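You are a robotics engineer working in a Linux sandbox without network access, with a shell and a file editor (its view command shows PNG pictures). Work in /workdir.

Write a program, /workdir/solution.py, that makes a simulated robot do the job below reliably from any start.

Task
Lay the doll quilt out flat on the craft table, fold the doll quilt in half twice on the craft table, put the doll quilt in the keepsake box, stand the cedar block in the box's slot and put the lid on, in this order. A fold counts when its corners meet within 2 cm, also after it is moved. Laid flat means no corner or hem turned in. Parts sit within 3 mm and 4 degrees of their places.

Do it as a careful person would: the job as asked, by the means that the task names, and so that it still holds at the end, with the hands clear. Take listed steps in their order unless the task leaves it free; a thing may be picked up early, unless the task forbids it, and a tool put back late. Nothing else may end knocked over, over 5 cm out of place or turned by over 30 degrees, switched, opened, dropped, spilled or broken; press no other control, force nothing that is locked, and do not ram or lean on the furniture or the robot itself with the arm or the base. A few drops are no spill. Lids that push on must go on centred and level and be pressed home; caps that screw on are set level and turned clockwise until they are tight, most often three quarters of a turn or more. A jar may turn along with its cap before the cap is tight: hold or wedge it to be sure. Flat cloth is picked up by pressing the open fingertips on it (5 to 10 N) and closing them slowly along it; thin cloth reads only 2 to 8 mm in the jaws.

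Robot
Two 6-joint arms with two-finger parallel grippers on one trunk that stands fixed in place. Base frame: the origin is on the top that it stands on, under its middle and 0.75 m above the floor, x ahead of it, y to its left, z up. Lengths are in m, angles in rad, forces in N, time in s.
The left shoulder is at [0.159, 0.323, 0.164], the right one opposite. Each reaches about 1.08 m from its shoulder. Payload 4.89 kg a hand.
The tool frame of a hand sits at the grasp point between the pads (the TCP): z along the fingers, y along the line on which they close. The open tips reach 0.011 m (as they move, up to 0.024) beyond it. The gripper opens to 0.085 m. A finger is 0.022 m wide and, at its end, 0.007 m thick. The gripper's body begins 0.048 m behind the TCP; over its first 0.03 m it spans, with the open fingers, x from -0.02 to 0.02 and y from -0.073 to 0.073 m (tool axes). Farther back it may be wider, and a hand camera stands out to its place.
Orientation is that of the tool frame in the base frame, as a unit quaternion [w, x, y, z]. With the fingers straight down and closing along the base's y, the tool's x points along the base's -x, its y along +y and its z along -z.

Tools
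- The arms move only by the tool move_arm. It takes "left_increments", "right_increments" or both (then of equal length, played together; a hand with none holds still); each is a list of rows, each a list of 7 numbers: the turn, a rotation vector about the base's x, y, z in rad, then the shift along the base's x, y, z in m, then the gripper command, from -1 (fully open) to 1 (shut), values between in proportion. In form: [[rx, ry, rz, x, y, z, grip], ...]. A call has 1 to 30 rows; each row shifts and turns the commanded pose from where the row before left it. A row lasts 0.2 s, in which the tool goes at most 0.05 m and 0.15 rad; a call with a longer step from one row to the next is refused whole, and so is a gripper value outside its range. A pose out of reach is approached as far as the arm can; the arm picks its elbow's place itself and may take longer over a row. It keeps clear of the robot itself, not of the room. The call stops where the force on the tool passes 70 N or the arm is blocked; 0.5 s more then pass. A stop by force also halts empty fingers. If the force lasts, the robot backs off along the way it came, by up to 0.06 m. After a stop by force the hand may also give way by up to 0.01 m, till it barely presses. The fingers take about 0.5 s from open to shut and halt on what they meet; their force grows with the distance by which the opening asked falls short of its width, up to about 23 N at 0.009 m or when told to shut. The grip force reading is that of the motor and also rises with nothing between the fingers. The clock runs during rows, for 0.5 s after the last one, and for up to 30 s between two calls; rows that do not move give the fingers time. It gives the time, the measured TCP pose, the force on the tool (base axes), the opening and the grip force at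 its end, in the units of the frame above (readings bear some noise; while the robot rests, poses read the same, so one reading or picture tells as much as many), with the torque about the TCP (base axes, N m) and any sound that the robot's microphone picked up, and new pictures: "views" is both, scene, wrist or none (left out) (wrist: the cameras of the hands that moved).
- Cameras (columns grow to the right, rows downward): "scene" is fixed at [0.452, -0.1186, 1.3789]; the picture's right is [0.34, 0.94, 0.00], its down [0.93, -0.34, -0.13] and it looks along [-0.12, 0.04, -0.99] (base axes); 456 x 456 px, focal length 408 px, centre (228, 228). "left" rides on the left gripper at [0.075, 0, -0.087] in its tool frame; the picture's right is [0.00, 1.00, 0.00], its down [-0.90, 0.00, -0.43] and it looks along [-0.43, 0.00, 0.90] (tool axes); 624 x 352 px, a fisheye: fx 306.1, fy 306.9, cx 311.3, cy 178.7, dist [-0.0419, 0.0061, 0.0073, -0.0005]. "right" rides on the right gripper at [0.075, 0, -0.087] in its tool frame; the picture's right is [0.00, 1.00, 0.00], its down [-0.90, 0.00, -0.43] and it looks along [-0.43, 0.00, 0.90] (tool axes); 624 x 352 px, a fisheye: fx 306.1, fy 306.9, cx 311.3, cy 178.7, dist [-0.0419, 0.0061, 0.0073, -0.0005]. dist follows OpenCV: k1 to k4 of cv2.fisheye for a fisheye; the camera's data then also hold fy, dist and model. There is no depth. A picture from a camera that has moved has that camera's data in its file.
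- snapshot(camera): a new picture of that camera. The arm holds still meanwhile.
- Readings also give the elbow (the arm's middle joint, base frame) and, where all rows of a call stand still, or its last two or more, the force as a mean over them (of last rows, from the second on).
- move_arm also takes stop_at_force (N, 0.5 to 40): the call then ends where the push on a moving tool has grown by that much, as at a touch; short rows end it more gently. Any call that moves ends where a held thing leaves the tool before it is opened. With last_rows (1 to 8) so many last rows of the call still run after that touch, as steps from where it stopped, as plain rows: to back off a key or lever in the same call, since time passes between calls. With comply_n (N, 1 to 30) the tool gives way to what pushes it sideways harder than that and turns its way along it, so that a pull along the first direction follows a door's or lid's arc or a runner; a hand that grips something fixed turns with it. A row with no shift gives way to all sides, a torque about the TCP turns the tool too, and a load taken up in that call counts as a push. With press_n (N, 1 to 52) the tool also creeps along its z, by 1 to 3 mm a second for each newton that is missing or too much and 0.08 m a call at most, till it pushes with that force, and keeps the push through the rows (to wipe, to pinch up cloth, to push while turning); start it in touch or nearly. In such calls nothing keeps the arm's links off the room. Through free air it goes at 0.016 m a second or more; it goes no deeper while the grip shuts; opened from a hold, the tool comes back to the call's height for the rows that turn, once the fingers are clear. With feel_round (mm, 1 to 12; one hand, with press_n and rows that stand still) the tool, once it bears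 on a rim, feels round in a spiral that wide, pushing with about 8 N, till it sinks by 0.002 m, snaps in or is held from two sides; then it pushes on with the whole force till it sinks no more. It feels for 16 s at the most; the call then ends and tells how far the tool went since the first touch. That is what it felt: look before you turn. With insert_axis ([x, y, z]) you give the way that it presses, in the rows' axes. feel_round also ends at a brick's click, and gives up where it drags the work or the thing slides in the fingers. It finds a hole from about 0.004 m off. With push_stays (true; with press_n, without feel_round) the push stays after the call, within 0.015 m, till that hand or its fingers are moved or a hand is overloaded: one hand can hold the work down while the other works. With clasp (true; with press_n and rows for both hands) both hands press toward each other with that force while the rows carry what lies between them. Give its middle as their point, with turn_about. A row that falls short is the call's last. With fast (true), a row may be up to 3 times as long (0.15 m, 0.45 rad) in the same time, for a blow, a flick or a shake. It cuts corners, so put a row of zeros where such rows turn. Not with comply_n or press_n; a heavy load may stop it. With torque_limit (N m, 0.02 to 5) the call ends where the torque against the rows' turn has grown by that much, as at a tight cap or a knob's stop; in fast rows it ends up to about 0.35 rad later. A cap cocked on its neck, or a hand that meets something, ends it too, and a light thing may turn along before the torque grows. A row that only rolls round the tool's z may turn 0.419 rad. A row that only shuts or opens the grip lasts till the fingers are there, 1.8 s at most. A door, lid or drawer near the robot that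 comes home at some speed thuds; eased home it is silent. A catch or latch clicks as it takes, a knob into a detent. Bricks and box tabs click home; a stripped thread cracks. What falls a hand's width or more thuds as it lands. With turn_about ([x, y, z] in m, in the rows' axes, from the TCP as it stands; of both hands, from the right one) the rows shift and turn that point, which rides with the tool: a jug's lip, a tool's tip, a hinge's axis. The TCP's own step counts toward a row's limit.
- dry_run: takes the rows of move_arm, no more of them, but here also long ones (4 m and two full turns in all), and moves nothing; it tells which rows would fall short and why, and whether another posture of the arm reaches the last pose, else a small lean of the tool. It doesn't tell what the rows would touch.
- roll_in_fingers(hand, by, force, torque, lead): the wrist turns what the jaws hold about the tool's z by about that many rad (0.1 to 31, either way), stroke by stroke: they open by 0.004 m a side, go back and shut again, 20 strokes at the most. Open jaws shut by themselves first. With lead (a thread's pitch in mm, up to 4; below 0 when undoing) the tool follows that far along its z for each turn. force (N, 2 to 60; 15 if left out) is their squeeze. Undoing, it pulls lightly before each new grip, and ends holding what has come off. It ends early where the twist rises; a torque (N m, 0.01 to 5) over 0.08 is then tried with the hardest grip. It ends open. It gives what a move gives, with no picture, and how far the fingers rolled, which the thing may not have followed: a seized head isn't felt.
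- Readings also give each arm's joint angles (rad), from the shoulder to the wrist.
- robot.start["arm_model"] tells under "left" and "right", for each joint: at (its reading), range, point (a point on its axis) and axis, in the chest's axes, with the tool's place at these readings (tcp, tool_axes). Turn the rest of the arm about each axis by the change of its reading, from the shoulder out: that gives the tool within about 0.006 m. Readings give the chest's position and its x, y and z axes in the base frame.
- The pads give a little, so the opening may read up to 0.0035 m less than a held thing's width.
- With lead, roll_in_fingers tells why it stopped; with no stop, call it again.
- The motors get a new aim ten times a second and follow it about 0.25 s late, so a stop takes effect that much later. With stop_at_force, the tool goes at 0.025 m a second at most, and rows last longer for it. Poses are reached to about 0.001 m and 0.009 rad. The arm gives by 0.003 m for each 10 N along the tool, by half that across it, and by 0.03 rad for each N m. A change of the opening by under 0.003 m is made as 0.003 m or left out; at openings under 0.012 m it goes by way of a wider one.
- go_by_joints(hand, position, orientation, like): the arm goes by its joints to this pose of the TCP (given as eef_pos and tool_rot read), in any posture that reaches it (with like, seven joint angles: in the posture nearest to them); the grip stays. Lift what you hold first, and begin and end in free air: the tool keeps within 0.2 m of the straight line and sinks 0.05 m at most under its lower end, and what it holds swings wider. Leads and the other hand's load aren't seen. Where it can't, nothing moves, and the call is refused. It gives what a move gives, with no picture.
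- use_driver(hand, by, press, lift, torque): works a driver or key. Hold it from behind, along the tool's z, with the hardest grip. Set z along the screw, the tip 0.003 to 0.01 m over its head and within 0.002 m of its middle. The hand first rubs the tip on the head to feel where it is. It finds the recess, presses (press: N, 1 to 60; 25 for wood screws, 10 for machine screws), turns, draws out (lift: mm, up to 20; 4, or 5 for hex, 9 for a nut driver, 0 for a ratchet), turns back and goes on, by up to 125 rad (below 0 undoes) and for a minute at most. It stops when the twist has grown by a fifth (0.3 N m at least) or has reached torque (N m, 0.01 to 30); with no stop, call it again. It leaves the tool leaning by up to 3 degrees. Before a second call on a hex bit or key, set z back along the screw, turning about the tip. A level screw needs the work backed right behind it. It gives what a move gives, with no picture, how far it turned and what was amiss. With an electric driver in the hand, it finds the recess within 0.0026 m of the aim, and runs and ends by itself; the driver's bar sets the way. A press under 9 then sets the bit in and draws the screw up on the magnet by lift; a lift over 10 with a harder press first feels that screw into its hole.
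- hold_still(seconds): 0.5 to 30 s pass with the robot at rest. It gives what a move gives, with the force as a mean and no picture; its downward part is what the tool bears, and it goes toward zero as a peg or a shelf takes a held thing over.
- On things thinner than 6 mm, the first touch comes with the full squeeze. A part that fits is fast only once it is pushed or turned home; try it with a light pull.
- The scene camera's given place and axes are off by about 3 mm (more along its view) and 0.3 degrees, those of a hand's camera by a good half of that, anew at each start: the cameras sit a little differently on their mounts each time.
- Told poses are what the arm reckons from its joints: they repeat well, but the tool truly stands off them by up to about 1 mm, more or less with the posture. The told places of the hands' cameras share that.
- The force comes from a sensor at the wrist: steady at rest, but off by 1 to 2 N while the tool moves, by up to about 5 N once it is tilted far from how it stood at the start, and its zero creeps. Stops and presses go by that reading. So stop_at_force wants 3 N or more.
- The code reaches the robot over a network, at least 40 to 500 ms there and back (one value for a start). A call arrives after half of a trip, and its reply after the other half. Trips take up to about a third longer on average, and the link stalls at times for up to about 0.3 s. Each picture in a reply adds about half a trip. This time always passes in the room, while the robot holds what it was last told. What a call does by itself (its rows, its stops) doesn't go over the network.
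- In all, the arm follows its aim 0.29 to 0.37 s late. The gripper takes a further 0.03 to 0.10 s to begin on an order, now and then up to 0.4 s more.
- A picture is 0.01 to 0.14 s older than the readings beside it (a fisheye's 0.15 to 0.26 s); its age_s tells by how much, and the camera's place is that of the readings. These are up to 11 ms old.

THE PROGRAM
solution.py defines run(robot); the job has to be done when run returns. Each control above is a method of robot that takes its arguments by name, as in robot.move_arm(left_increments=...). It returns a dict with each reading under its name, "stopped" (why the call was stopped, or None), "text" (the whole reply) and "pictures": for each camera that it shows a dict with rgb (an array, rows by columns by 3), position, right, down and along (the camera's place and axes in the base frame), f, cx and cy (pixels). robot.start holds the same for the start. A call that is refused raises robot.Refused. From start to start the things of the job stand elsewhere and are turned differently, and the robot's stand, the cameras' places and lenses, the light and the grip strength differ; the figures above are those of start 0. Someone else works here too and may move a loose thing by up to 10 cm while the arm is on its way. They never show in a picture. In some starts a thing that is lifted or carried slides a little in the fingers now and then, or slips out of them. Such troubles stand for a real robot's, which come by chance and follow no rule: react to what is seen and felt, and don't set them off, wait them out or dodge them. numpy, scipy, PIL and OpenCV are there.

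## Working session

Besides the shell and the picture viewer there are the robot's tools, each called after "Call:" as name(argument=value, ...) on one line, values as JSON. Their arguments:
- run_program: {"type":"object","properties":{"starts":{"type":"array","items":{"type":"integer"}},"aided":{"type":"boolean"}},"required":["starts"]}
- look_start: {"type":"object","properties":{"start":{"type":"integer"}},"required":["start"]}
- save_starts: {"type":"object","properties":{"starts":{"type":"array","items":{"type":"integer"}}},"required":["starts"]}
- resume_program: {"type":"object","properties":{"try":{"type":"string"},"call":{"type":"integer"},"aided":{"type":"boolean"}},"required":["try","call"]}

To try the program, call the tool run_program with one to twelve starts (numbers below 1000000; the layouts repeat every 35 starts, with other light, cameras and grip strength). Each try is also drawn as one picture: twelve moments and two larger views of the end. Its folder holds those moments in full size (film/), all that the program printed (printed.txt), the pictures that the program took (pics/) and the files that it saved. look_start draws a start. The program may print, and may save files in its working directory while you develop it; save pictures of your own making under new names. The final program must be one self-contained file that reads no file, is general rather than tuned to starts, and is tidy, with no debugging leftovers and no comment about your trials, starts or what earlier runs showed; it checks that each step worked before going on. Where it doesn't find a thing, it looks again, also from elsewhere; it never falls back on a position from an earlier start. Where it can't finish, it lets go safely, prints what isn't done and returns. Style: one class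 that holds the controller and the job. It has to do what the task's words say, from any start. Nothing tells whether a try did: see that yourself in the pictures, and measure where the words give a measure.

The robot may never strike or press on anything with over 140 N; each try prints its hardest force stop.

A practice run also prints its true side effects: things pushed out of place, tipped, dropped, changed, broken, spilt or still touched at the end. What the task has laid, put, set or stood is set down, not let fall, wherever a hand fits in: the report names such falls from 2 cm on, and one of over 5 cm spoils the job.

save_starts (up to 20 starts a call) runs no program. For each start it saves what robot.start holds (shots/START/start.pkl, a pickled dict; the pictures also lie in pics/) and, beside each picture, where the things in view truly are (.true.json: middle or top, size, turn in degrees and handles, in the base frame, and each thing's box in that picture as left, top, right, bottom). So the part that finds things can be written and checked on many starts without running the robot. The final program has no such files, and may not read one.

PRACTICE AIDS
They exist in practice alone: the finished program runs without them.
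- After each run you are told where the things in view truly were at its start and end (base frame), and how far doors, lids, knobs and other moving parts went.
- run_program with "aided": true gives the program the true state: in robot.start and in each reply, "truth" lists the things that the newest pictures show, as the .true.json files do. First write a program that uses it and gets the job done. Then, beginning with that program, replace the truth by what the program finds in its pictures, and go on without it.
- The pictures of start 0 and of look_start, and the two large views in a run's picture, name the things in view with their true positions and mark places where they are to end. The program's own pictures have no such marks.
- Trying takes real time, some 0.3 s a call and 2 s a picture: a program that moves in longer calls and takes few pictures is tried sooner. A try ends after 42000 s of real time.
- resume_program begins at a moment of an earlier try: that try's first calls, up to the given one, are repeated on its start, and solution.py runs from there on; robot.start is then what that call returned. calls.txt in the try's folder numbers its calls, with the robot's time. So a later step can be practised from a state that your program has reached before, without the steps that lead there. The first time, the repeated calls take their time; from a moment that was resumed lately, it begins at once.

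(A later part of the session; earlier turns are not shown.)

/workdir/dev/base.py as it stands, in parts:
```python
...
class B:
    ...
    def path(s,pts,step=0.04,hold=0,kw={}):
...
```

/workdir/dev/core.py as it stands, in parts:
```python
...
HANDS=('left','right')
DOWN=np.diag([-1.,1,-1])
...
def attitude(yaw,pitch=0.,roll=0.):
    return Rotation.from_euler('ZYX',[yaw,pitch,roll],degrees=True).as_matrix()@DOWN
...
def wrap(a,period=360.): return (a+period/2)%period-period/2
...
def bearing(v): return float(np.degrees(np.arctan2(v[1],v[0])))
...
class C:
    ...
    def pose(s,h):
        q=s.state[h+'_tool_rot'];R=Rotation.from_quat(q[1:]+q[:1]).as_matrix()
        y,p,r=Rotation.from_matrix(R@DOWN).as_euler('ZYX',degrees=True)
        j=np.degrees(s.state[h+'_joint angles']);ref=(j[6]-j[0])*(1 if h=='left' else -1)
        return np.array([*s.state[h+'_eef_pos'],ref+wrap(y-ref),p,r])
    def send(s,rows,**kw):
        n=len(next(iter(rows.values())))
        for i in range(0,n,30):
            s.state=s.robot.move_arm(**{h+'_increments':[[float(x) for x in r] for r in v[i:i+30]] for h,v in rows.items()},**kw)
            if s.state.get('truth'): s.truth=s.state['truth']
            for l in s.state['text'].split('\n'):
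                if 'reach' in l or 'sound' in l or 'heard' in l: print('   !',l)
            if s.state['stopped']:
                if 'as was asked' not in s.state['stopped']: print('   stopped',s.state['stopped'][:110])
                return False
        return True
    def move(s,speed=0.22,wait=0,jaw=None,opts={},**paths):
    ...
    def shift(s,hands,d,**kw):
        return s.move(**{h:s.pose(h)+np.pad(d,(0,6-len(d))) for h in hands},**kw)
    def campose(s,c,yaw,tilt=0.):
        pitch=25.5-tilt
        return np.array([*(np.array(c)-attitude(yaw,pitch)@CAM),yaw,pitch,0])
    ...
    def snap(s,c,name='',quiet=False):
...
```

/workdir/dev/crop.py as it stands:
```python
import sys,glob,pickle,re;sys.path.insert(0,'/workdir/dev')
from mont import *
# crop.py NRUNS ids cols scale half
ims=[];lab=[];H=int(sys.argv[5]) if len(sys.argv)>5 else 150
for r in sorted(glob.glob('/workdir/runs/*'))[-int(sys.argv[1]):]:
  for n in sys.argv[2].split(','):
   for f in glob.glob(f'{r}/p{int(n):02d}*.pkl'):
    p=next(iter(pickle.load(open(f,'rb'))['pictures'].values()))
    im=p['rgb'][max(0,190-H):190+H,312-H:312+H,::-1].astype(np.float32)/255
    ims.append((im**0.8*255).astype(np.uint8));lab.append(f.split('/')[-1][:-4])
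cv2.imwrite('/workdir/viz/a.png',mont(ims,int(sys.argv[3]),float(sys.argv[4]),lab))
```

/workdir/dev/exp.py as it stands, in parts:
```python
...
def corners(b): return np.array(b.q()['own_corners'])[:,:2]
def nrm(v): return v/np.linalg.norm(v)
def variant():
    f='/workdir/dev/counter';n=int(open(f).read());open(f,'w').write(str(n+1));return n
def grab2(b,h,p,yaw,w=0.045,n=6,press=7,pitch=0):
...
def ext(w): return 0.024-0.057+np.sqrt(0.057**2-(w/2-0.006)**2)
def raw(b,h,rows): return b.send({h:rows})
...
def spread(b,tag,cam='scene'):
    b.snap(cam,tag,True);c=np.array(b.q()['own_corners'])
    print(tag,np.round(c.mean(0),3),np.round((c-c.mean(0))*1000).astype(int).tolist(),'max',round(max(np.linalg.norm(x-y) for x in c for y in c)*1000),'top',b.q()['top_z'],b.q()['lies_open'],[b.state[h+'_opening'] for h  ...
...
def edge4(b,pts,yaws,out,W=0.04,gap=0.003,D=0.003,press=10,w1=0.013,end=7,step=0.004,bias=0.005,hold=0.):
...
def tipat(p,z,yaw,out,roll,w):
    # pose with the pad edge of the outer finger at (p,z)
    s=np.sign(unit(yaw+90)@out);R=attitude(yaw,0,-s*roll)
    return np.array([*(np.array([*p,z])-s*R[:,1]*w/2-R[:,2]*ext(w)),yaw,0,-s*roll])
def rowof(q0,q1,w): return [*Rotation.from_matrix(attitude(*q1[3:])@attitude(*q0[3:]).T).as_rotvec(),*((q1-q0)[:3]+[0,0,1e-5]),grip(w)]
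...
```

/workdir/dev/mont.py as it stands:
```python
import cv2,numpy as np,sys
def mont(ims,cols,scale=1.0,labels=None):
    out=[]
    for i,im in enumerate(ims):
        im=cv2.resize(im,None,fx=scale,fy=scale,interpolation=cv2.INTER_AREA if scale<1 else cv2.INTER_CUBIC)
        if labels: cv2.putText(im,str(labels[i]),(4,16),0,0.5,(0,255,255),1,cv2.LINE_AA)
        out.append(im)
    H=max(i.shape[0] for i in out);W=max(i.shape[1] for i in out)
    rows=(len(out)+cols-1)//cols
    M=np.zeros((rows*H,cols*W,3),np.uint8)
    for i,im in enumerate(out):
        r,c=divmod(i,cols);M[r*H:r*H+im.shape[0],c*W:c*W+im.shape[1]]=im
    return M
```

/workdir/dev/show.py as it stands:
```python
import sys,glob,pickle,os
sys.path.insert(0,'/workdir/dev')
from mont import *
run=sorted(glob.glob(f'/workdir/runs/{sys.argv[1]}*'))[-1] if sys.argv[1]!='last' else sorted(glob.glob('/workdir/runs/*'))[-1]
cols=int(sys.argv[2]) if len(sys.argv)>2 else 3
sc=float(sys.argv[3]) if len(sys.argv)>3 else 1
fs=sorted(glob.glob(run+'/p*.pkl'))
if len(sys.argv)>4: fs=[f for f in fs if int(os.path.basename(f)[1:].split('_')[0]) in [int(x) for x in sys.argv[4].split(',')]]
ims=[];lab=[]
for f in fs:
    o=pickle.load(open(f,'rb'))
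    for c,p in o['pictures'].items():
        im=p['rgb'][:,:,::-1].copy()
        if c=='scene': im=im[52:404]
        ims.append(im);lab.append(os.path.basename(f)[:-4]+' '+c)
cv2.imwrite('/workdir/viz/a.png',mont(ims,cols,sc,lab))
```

View /workdir/viz/a.png

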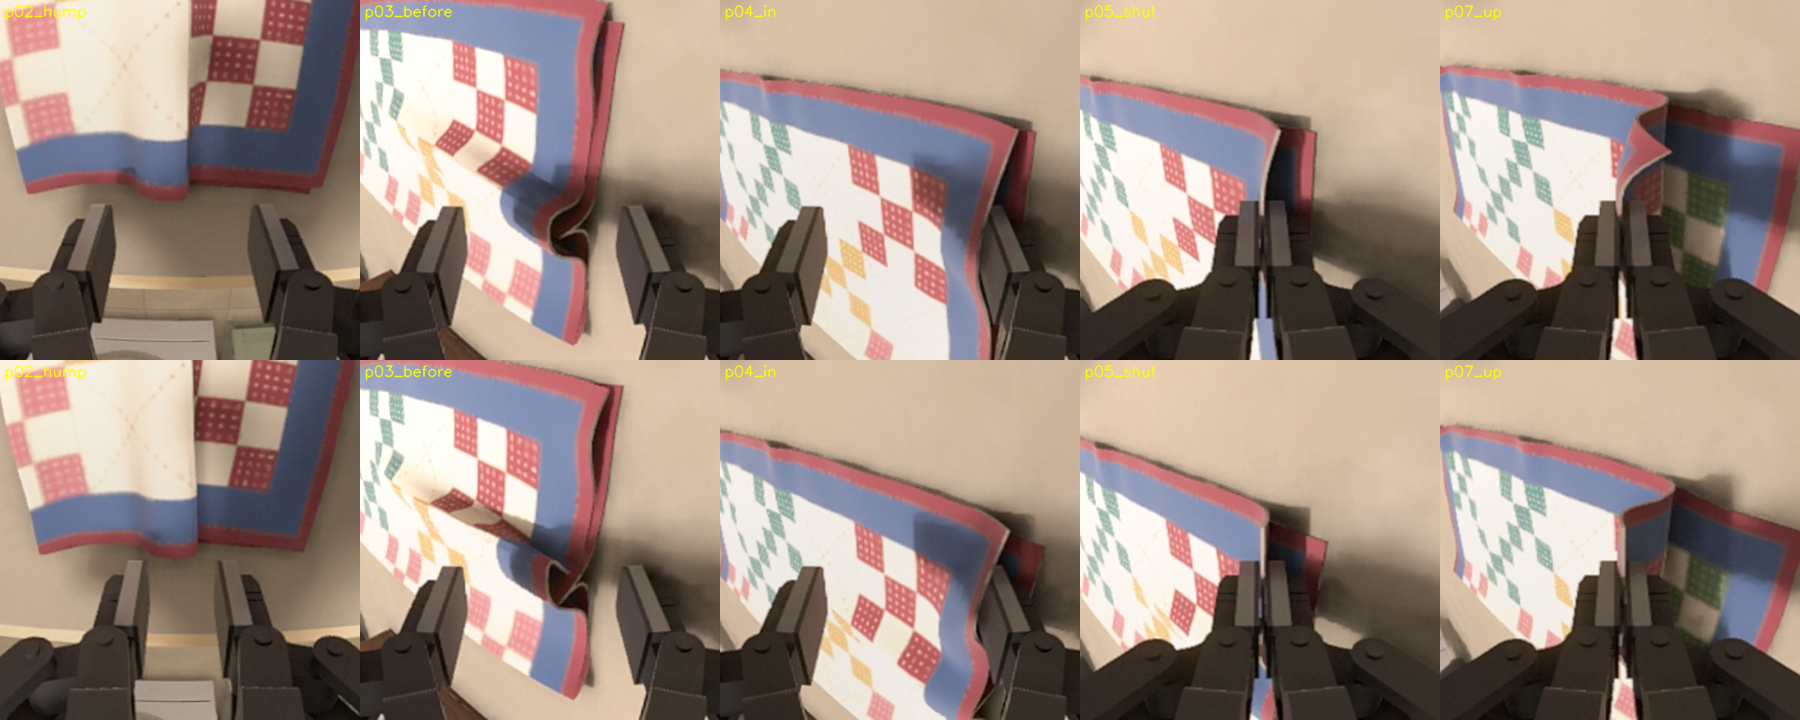

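```bash
cd /workdir
cat > solution.py <<'E'
import sys;sys.path.insert(0,'/workdir/dev')
from exp import *
def dry(b,h,*Q):
    Q=[b.pose(h),*Q];t=b.robot.dry_run(**{h+'_increments':[[float(x) for x in rowof(q0,q1,0.042)] for q0,q1 in zip(Q[:-1],Q[1:])]})['text']
    return 'ok' if 'would fall short' not in t else t[t.find('would fall short')-12:][:110]
def run(robot):
    b=C(robot);b.snap('left','s',True)
    c=corners(b);o=np.argsort(c[:,0]);n=c[o[:2]].mean(0);f=c[o[2:]].mean(0)
    u=nrm(f-n);v=np.array([-u[1],u[0]]);a=bearing(v)
    K=f-v*0.184-u*0.022;y=a+90
    b.move(left=[0.55,0.25,0.15,a-180],right=[*K,0.1,y],jaw=0.04)
    edge4(b,dict(right=K),dict(right=y),-v,0.034,D=0.003,gap=0.004);b.snap('right','pinch',True)
    k=K+v*0.031
    b.move(right=[tipat(k+v*0.015,0.04,y,-v,0,0),tipat(k+v*0.025,0.09,y,-v,30,0)],speed=0.1);spread(b,'lifted','right')
    k=k+v*0.025+u*0.022
    for d in (0.07,0.05,0.03,0.01):
        p=k+v*d;print(d,dry(b,'left',tipat(p+u*0.03,0.02,a-180,u,45,0.042),tipat(p-u*0.025,0.006,a-180,u,45,0.042)))
    b.move(left=tipat(k+v*0.05+u*0.03,0.01,a-180,u,45,0.042));b.snap('left','near',True)
E
```

```text
(no output)
```

Call:
resume_program(try="027_start31", call=94, aided=true)

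```text
start 31: the program ran to its end; ended at 202 s after 18 calls; force stops 0; side effects: doll quilt is still touched; picture: runs/054_start31/film.png
truly, at the start (base frame, m): doll quilt middle [0.408, 0.044, 0.021], its own corners [[0.422, 0.023, 0.001], [0.496, 0.139, 0.018], [0.42, 0.165, 0.001], [0.329, -0.071, 0.002]], 26% lying open; craft table top [0.29, 0.1, 0.0], turned 90.0 degrees; keepsake box top [0.452, -0.285, 0.006], turned -174.0 degrees; keepsake box middle [0.454, -0.303, 0.032], turned -174.0 degrees; cedar block middle [0.608, 0.41, 0.03], turned 37.0 degrees; keepsake box lid middle [0.354, 0.48, 0.022], turned -83.0 degrees; cedar block board middle [0.624, 0.384, 0.004], turned 94.0 degrees
truly, at the end (base frame, m): doll quilt middle [0.436, 0.071, 0.015], its own corners [[0.621, 0.161, 0.002], [0.251, 0.146, 0.004], [0.249, 0.145, 0.003], [0.626, 0.157, 0.001]], 46% lying open; craft table top [0.29, 0.1, 0.0], turned 90.0 degrees; keepsake box middle [0.454, -0.303, 0.032], turned -174.0 degrees; cedar block middle [0.608, 0.41, 0.03], turned 37.0 degrees; keepsake box lid middle [0.354, 0.48, 0.022], turned -83.0 degrees; cedar block board middle [0.624, 0.384, 0.004], turned 94.0 degrees
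   r 8/12 D 3.0 10/12 0.0027 23.4 0.0024
lifted [0.436 0.154 0.003] [[184, 11, -1], [-186, -7, 1], [-188, -9, 0], [190, 4, -2]] max 377 top 0.104 0.46 [0.04, 0.0024]
0.07 ok
0.05 ok
0.03 ok
0.01 ok
```

```bash
cd /workdir; python dev/show.py last 2 1.2 2,3,4
```

```text
(no output)
```

View /workdir/viz/a.png

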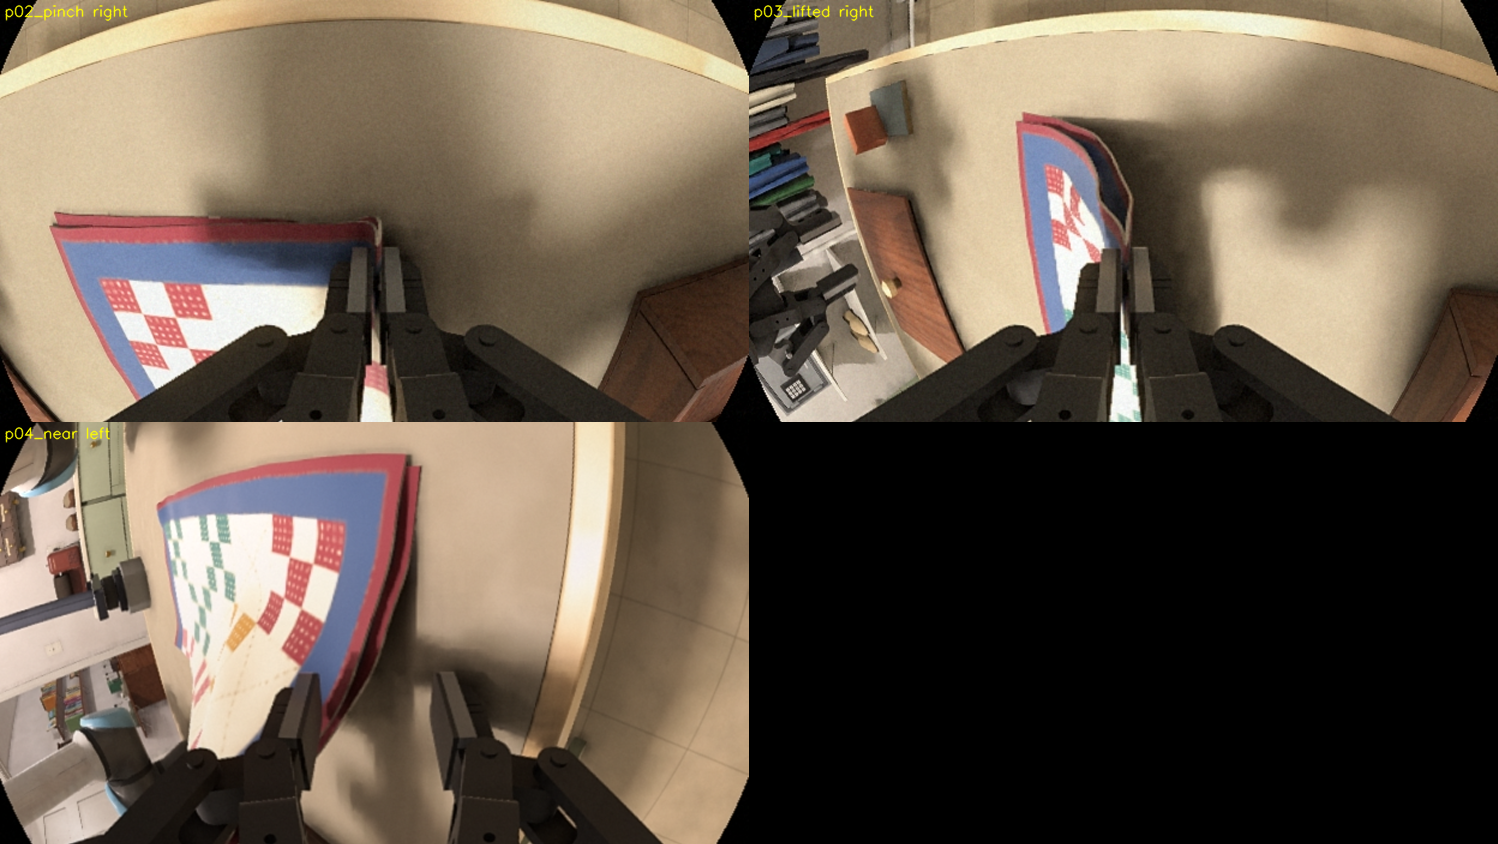

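```bash
cd /workdir
cat >> dev/exp.py <<'E'
def leaned(tip,spin,lean,w=0.,side=None):
    # lean: horizontal vector (deg) toward which the body leans; tip = point between the finger ends
    lean=np.array(lean,float);R=Rotation.from_rotvec([-lean[1],lean[0],0],degrees=True).as_matrix()@attitude(spin)
    y,p,r=Rotation.from_matrix(R@DOWN).as_euler('ZYX',degrees=True)
    return np.array([*(np.array(tip)-R[:,2]*ext(w)),spin+wrap(y-spin),p,r])
E
cat > solution.py <<'E'
import sys;sys.path.insert(0,'/workdir/dev')
from exp import *
def ends(b):
    c=corners(b);o=np.argsort(c[:,0]);return c[o[:2]].mean(0),c[o[2:]].mean(0)
def run(robot):
    b=C(robot);b.snap('left','s',True)
    n,f=ends(b);u=nrm(f-n);v=np.array([-u[1],u[0]]);a=bearing(v)
    K=f-v*0.184-u*0.022;y=a+90
    b.move(left=[0.55,0.25,0.15,a-180],right=[*K,0.1,y],jaw=0.04)
    edge4(b,dict(right=K),dict(right=y),-v,0.034,D=0.003,gap=0.004)
    k=K+v*0.031
    b.move(right=[leaned([*(k+v*0.02),0.035],y,-v*10),leaned([*(k+v*0.04),0.075],y,-v*30)],speed=0.1);spread(b,'lifted','right')
    n,f=ends(b);p=k+v*0.08+u*0.022;e=f-v*0.02-u*0.024;W=0.05;yl=a-180
    b.move(left=[tipat(p+u*0.03,0.03,yl,u,45,W),tipat(p+u*0.015,0.006,yl,u,45,W)],jaw=W)
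    b.move(left=[tipat(p-u*0.022,0.006,yl,u,45,W)],speed=0.05);b.snap('left','in',True)
    b.move(left=tipat(e,0.009,yl,u,45,W),right=leaned([*(k+v*0.005),0.025],y,-v*30),speed=0.05);spread(b,'traced','left')
    ws=list(np.linspace(W,0.012,5))+[0.003];Q=[tipat(e,0.009,yl,u,45,w) for w in ws]
    raw(b,'left',[rowof(q0,q1,w) for q0,q1,w in zip(Q[:-1],Q[1:],ws)]+[[0]*6+[1]]*3);b.jaw['left']=0
    spread(b,'shut','left')
    n,f=ends(b);u=nrm(f-n);v=np.array([-u[1],u[0]]);tab=0.026
    e1=n-v*0.02+u*(tab-0.003);k1=n-v*(0.184-0.028)+u*0.022;k0=k+v*0.005
    T=[0.12,0.25,0.375,0.5,0.625,0.75,0.88,1]
    H=lambda t:0.016+0.1*min(t,1-t)*2
    path=lambda T:dict(left=[leaned([*(e+(e1-e)*t),H(t)],yl,u*(45-70*t)) for t in T],right=[leaned([*(k0+(k1-k0)*t),H(t)+0.002],y-180*t,-v*(30+20*np.sin(np.pi*t))) for t in T])
    b.move(**path(T[:4]),speed=0.1);spread(b,'top','right')
    b.move(**path(T[4:]),speed=0.1);spread(b,'down','left');b.snap('right','down',True)
    b.shift(HANDS,[0,0,0.003],jaw=0.018,wait=2)
    b.move(left=b.pose('left')+[*(-u*0.03),0.015,0,0,0],right=b.pose('right')+[*(-v*0.03),0.015,0,0,0],speed=0.06)
    b.shift(HANDS,[0,0,0.1])
    b.move(right=[0.4,-0.35,0.3,90],jaw=0.085)
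    b.move(left=b.campose([0.33,0.06,0.25],0),jaw=0.085)
    spread(b,'fold2','left')
E
```

```text
(no output)
```

Call:
resume_program(try="027_start31", call=94, aided=true)

```text
start 31: the program ran to its end; ended at 230 s after 29 calls; force stops 0; side effects: none; picture: runs/055_start31/film.png
truly, at the start (base frame, m): doll quilt middle [0.408, 0.044, 0.021], its own corners [[0.422, 0.023, 0.001], [0.496, 0.139, 0.018], [0.42, 0.165, 0.001], [0.329, -0.071, 0.002]], 26% lying open; craft table top [0.29, 0.1, 0.0], turned 90.0 degrees; keepsake box top [0.452, -0.285, 0.006], turned -174.0 degrees; keepsake box middle [0.454, -0.303, 0.032], turned -174.0 degrees; cedar block middle [0.608, 0.41, 0.03], turned 37.0 degrees; keepsake box lid middle [0.354, 0.48, 0.022], turned -83.0 degrees; cedar block board middle [0.624, 0.384, 0.004], turned 94.0 degrees
truly, at the end (base frame, m): doll quilt middle [0.298, 0.055, 0.006], its own corners [[0.299, 0.143, 0.012], [0.232, 0.159, 0.003], [0.235, 0.157, 0.002], [0.37, 0.076, 0.015]], 24% lying open; craft table top [0.29, 0.1, 0.0], turned 90.0 degrees; keepsake box top [0.452, -0.285, 0.006], turned -174.0 degrees; keepsake box middle [0.454, -0.303, 0.032], turned -174.0 degrees; cedar block middle [0.608, 0.41, 0.03], turned 37.0 degrees; keepsake box lid middle [0.354, 0.48, 0.022], turned -83.0 degrees; cedar block board middle [0.624, 0.384, 0.004], turned 94.0 degrees
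   r 8/12 D 3.0 10/12 0.0027 23.4 0.0024
lifted [0.429 0.159 0.003] [[182, 15, -1], [-185, -11, 1], [-187, -12, 0], [189, 9, -2]] max 377 top 0.09 0.45 [0.04, 0.0024]
traced [0.426 0.161 0.007] [[178, 16, 14], [-182, -13, -3], [-184, -14, -4], [188, 11, -6]] max 373 top 0.041 0.5 [0.0505, 0.0024]
shut [0.426 0.16  0.008] [[176, 15, 16], [-182, -12, -4], [-184, -13, -5], [189, 11, -7]] max 374 top 0.041 0.5 [0.0019, 0.0024]
top [0.351 0.129 0.036] [[82, 30, 100], [-105, 20, -32], [-107, 19, -33], [130, -70, -35]] max 253 top 0.137 0.29 [0.0019, 0.0024]
down [0.273 0.134 0.014] [[-15, 13, 22], [-42, 24, -12], [-39, 23, -13], [98, -61, 3]] max 164 top 0.045 0.23 [0.0019, 0.0027]
fold2 [0.284 0.134 0.008] [[15, 9, 4], [-52, 25, -5], [-49, 23, -6], [86, -58, 7]] max 161 top 0.037 0.24 [0.0848, 0.0853]
```

```bash
cd /workdir; python dev/crop.py 1 3,4,5,6,7,8,9 4 1.25 170
```

```text
(no output)
```

View /workdir/viz/a.png

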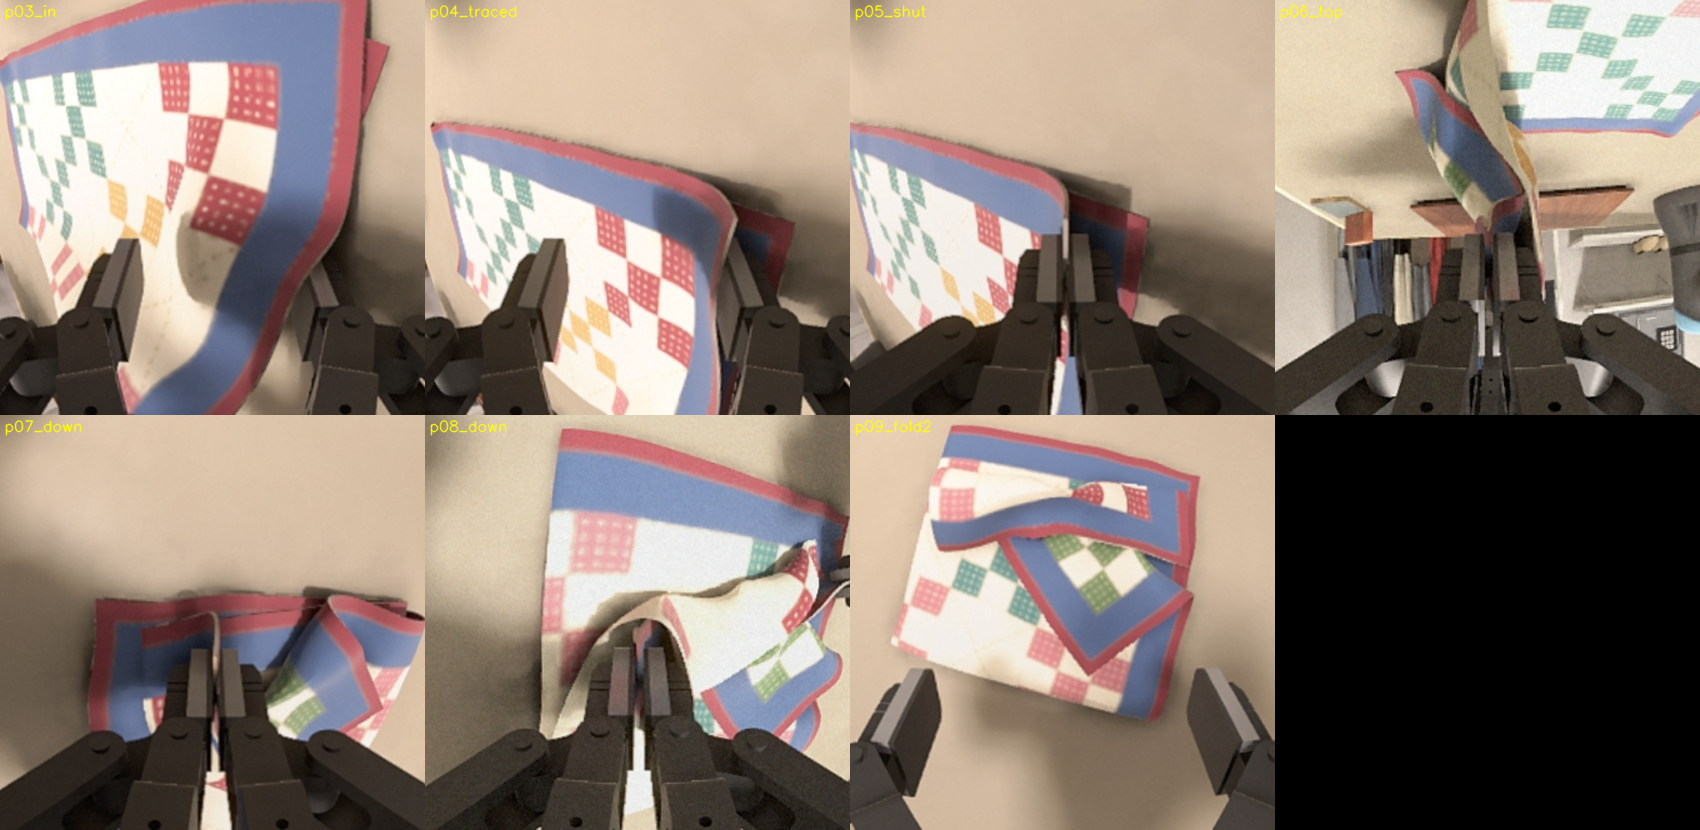

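```bash
cd /workdir; cat > solution.py <<'E'
import sys;sys.path.insert(0,'/workdir/dev')
from exp import *
def ends(b):
    c=corners(b);o=np.argsort(c[:,0]);return c[o[:2]].mean(0),c[o[2:]].mean(0)
def run(robot):
    b=C(robot);b.snap('left','s',True)
    n,f=ends(b);u=nrm(f-n);v=np.array([-u[1],u[0]]);a=bearing(v)
    K=f-v*0.184-u*0.022;y=a+90
    b.move(left=[0.55,0.25,0.15,a-180],right=[*K,0.1,y],jaw=0.04)
    edge4(b,dict(right=K),dict(right=y),-v,0.034,D=0.003,gap=0.004)
    k=K+v*0.031
    b.move(right=[leaned([*(k+v*0.02),0.04],y,-v*15),leaned([*(k+v*0.02),0.085],y,-v*35)],speed=0.1);spread(b,'lifted','right')
    n,f=ends(b);p=k+v*0.055;p+=u*((f-p)@u);e=f-v*0.02-u*0.027;W=0.07;yl=a-180;R=48
    b.move(left=[tipat(p+u*0.03,0.03,yl,u,R,W),tipat(p+u*0.015,0.0065,yl,u,R,W)],jaw=W)
    b.move(left=[tipat(p-u*0.03,0.0065,yl,u,R,W)],speed=0.05);b.snap('right','in',True)
    b.move(left=tipat((p-u*0.03)*0.7+e*0.3,0.016,yl,u,R,W),speed=0.05);b.snap('right','mid',True)
    b.move(left=tipat(e,0.016,yl,u,R,W),speed=0.05);spread(b,'traced','left')
    ws=list(np.linspace(W,0.012,6))+[0.003];Q=[tipat(e,0.016,yl,u,R,w) for w in ws]
    raw(b,'left',[rowof(q0,q1,w) for q0,q1,w in zip(Q[:-1],Q[1:],ws)]+[[0]*6+[1]]*3);b.jaw['left']=0
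    spread(b,'shut','left')
    n,f=ends(b);u=nrm(f-n);v=np.array([-u[1],u[0]]);tab=0.026
    e1=n-v*0.02+u*(tab-0.003);k1=n-v*(0.184-0.028)+u*0.022;k0=e-v*0.136+u*0.003
    b.move(right=leaned([*k0,0.02],y,-v*35),speed=0.1)
    T=[0.12,0.25,0.375,0.5,0.625,0.75,0.88,1]
    H=lambda t:0.016+0.1*min(t,1-t)*2
    path=lambda T:dict(left=[leaned([*(e+(e1-e)*t),H(t)],yl,u*(R-(R+25)*t)) for t in T],right=[leaned([*(k0+(k1-k0)*t),H(t)+0.002],y+180*t,-v*(35+15*np.sin(np.pi*t))) for t in T])
    b.move(**path(T[:4]),speed=0.1);spread(b,'top','right')
    b.move(**path(T[4:]),speed=0.1);spread(b,'down','left');b.snap('right','down',True)
    b.shift(HANDS,[0,0,0.003],jaw=0.018,wait=2)
    b.move(left=b.pose('left')+[*(-u*0.03),0.015,0,0,0],right=b.pose('right')+[*(-v*0.03),0.015,0,0,0],speed=0.06)
    b.shift(HANDS,[0,0,0.1])
    b.move(right=[0.4,-0.35,0.3,90],jaw=0.085)
    b.move(left=b.campose([0.33,0.06,0.25],0),jaw=0.085)
    spread(b,'fold2','left')
E
sed -i 's/K=f-v\*0.184-u\*0.022;y=a+90/K=f-v*0.184-u*0.022;y=a-90/' solution.py
```

```text
(no output)
```

Call:
resume_program(try="027_start31", call=94, aided=true)

```text
start 31: the program ran to its end; ended at 233 s after 32 calls; force stops 0; side effects: none; picture: runs/056_start31/film.png
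truly, at the start (base frame, m): doll quilt middle [0.408, 0.044, 0.021], its own corners [[0.422, 0.023, 0.001], [0.496, 0.139, 0.018], [0.42, 0.165, 0.001], [0.329, -0.071, 0.002]], 26% lying open; craft table top [0.29, 0.1, 0.0], turned 90.0 degrees; keepsake box top [0.452, -0.285, 0.006], turned -174.0 degrees; keepsake box middle [0.454, -0.303, 0.032], turned -174.0 degrees; cedar block middle [0.608, 0.41, 0.03], turned 37.0 degrees; keepsake box lid middle [0.354, 0.48, 0.022], turned -83.0 degrees; cedar block board middle [0.624, 0.384, 0.004], turned 94.0 degrees
truly, at the end (base frame, m): doll quilt middle [0.339, 0.066, 0.004], its own corners [[0.244, 0.151, 0.003], [0.243, 0.144, 0.003], [0.246, 0.143, 0.001], [0.25, 0.158, 0.005]], 27% lying open; craft table top [0.29, 0.1, 0.0], turned 90.0 degrees; keepsake box top [0.452, -0.285, 0.006], turned -174.0 degrees; keepsake box middle [0.454, -0.303, 0.032], turned -174.0 degrees; cedar block middle [0.608, 0.41, 0.03], turned 37.0 degrees; keepsake box lid middle [0.354, 0.48, 0.022], turned -83.0 degrees; cedar block board middle [0.624, 0.384, 0.004], turned 94.0 degrees
   r 10/10 D 3.2 9/13 0.0027 23.4 0.0024
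lifted [0.436 0.153 0.003] [[184, 9, -1], [-186, -6, 1], [-188, -7, 0], [190, 3, -2]] max 377 top 0.099 0.47 [0.04, 0.0024]
traced [0.432 0.158 0.014] [[180, 13, 10], [-180, -12, -10], [-182, -13, -10], [182, 14, 10]] max 366 top 0.099 0.46 [0.0699, 0.0024]
shut [0.43  0.158 0.016] [[176, 12, 16], [-177, -12, -12], [-179, -13, -13], [181, 13, 9]] max 362 top 0.099 0.46 [0.0027, 0.0024]
top [0.346 0.156 0.068] [[91, 10, 65], [-93, -10, -64], [-95, -11, -65], [97, 10, 65]] max 233 top 0.145 0.31 [0.0027, 0.0024]
down [0.256 0.151 0.019] [[7, 5, 14], [-10, -6, -15], [-11, -7, -16], [14, 8, 17]] max 43 top 0.039 0.26 [0.0027, 0.0032]
fold2 [0.246 0.149 0.003] [[-2, 2, 0], [-3, -5, 0], [0, -6, -2], [4, 9, 2]] max 16 top 0.019 0.27 [0.0853, 0.0848]
```

```bash
cd /workdir; python dev/crop.py 1 3,4,5,6,7,8,9,10 4 1.25 170
```

```text
(no output)
```

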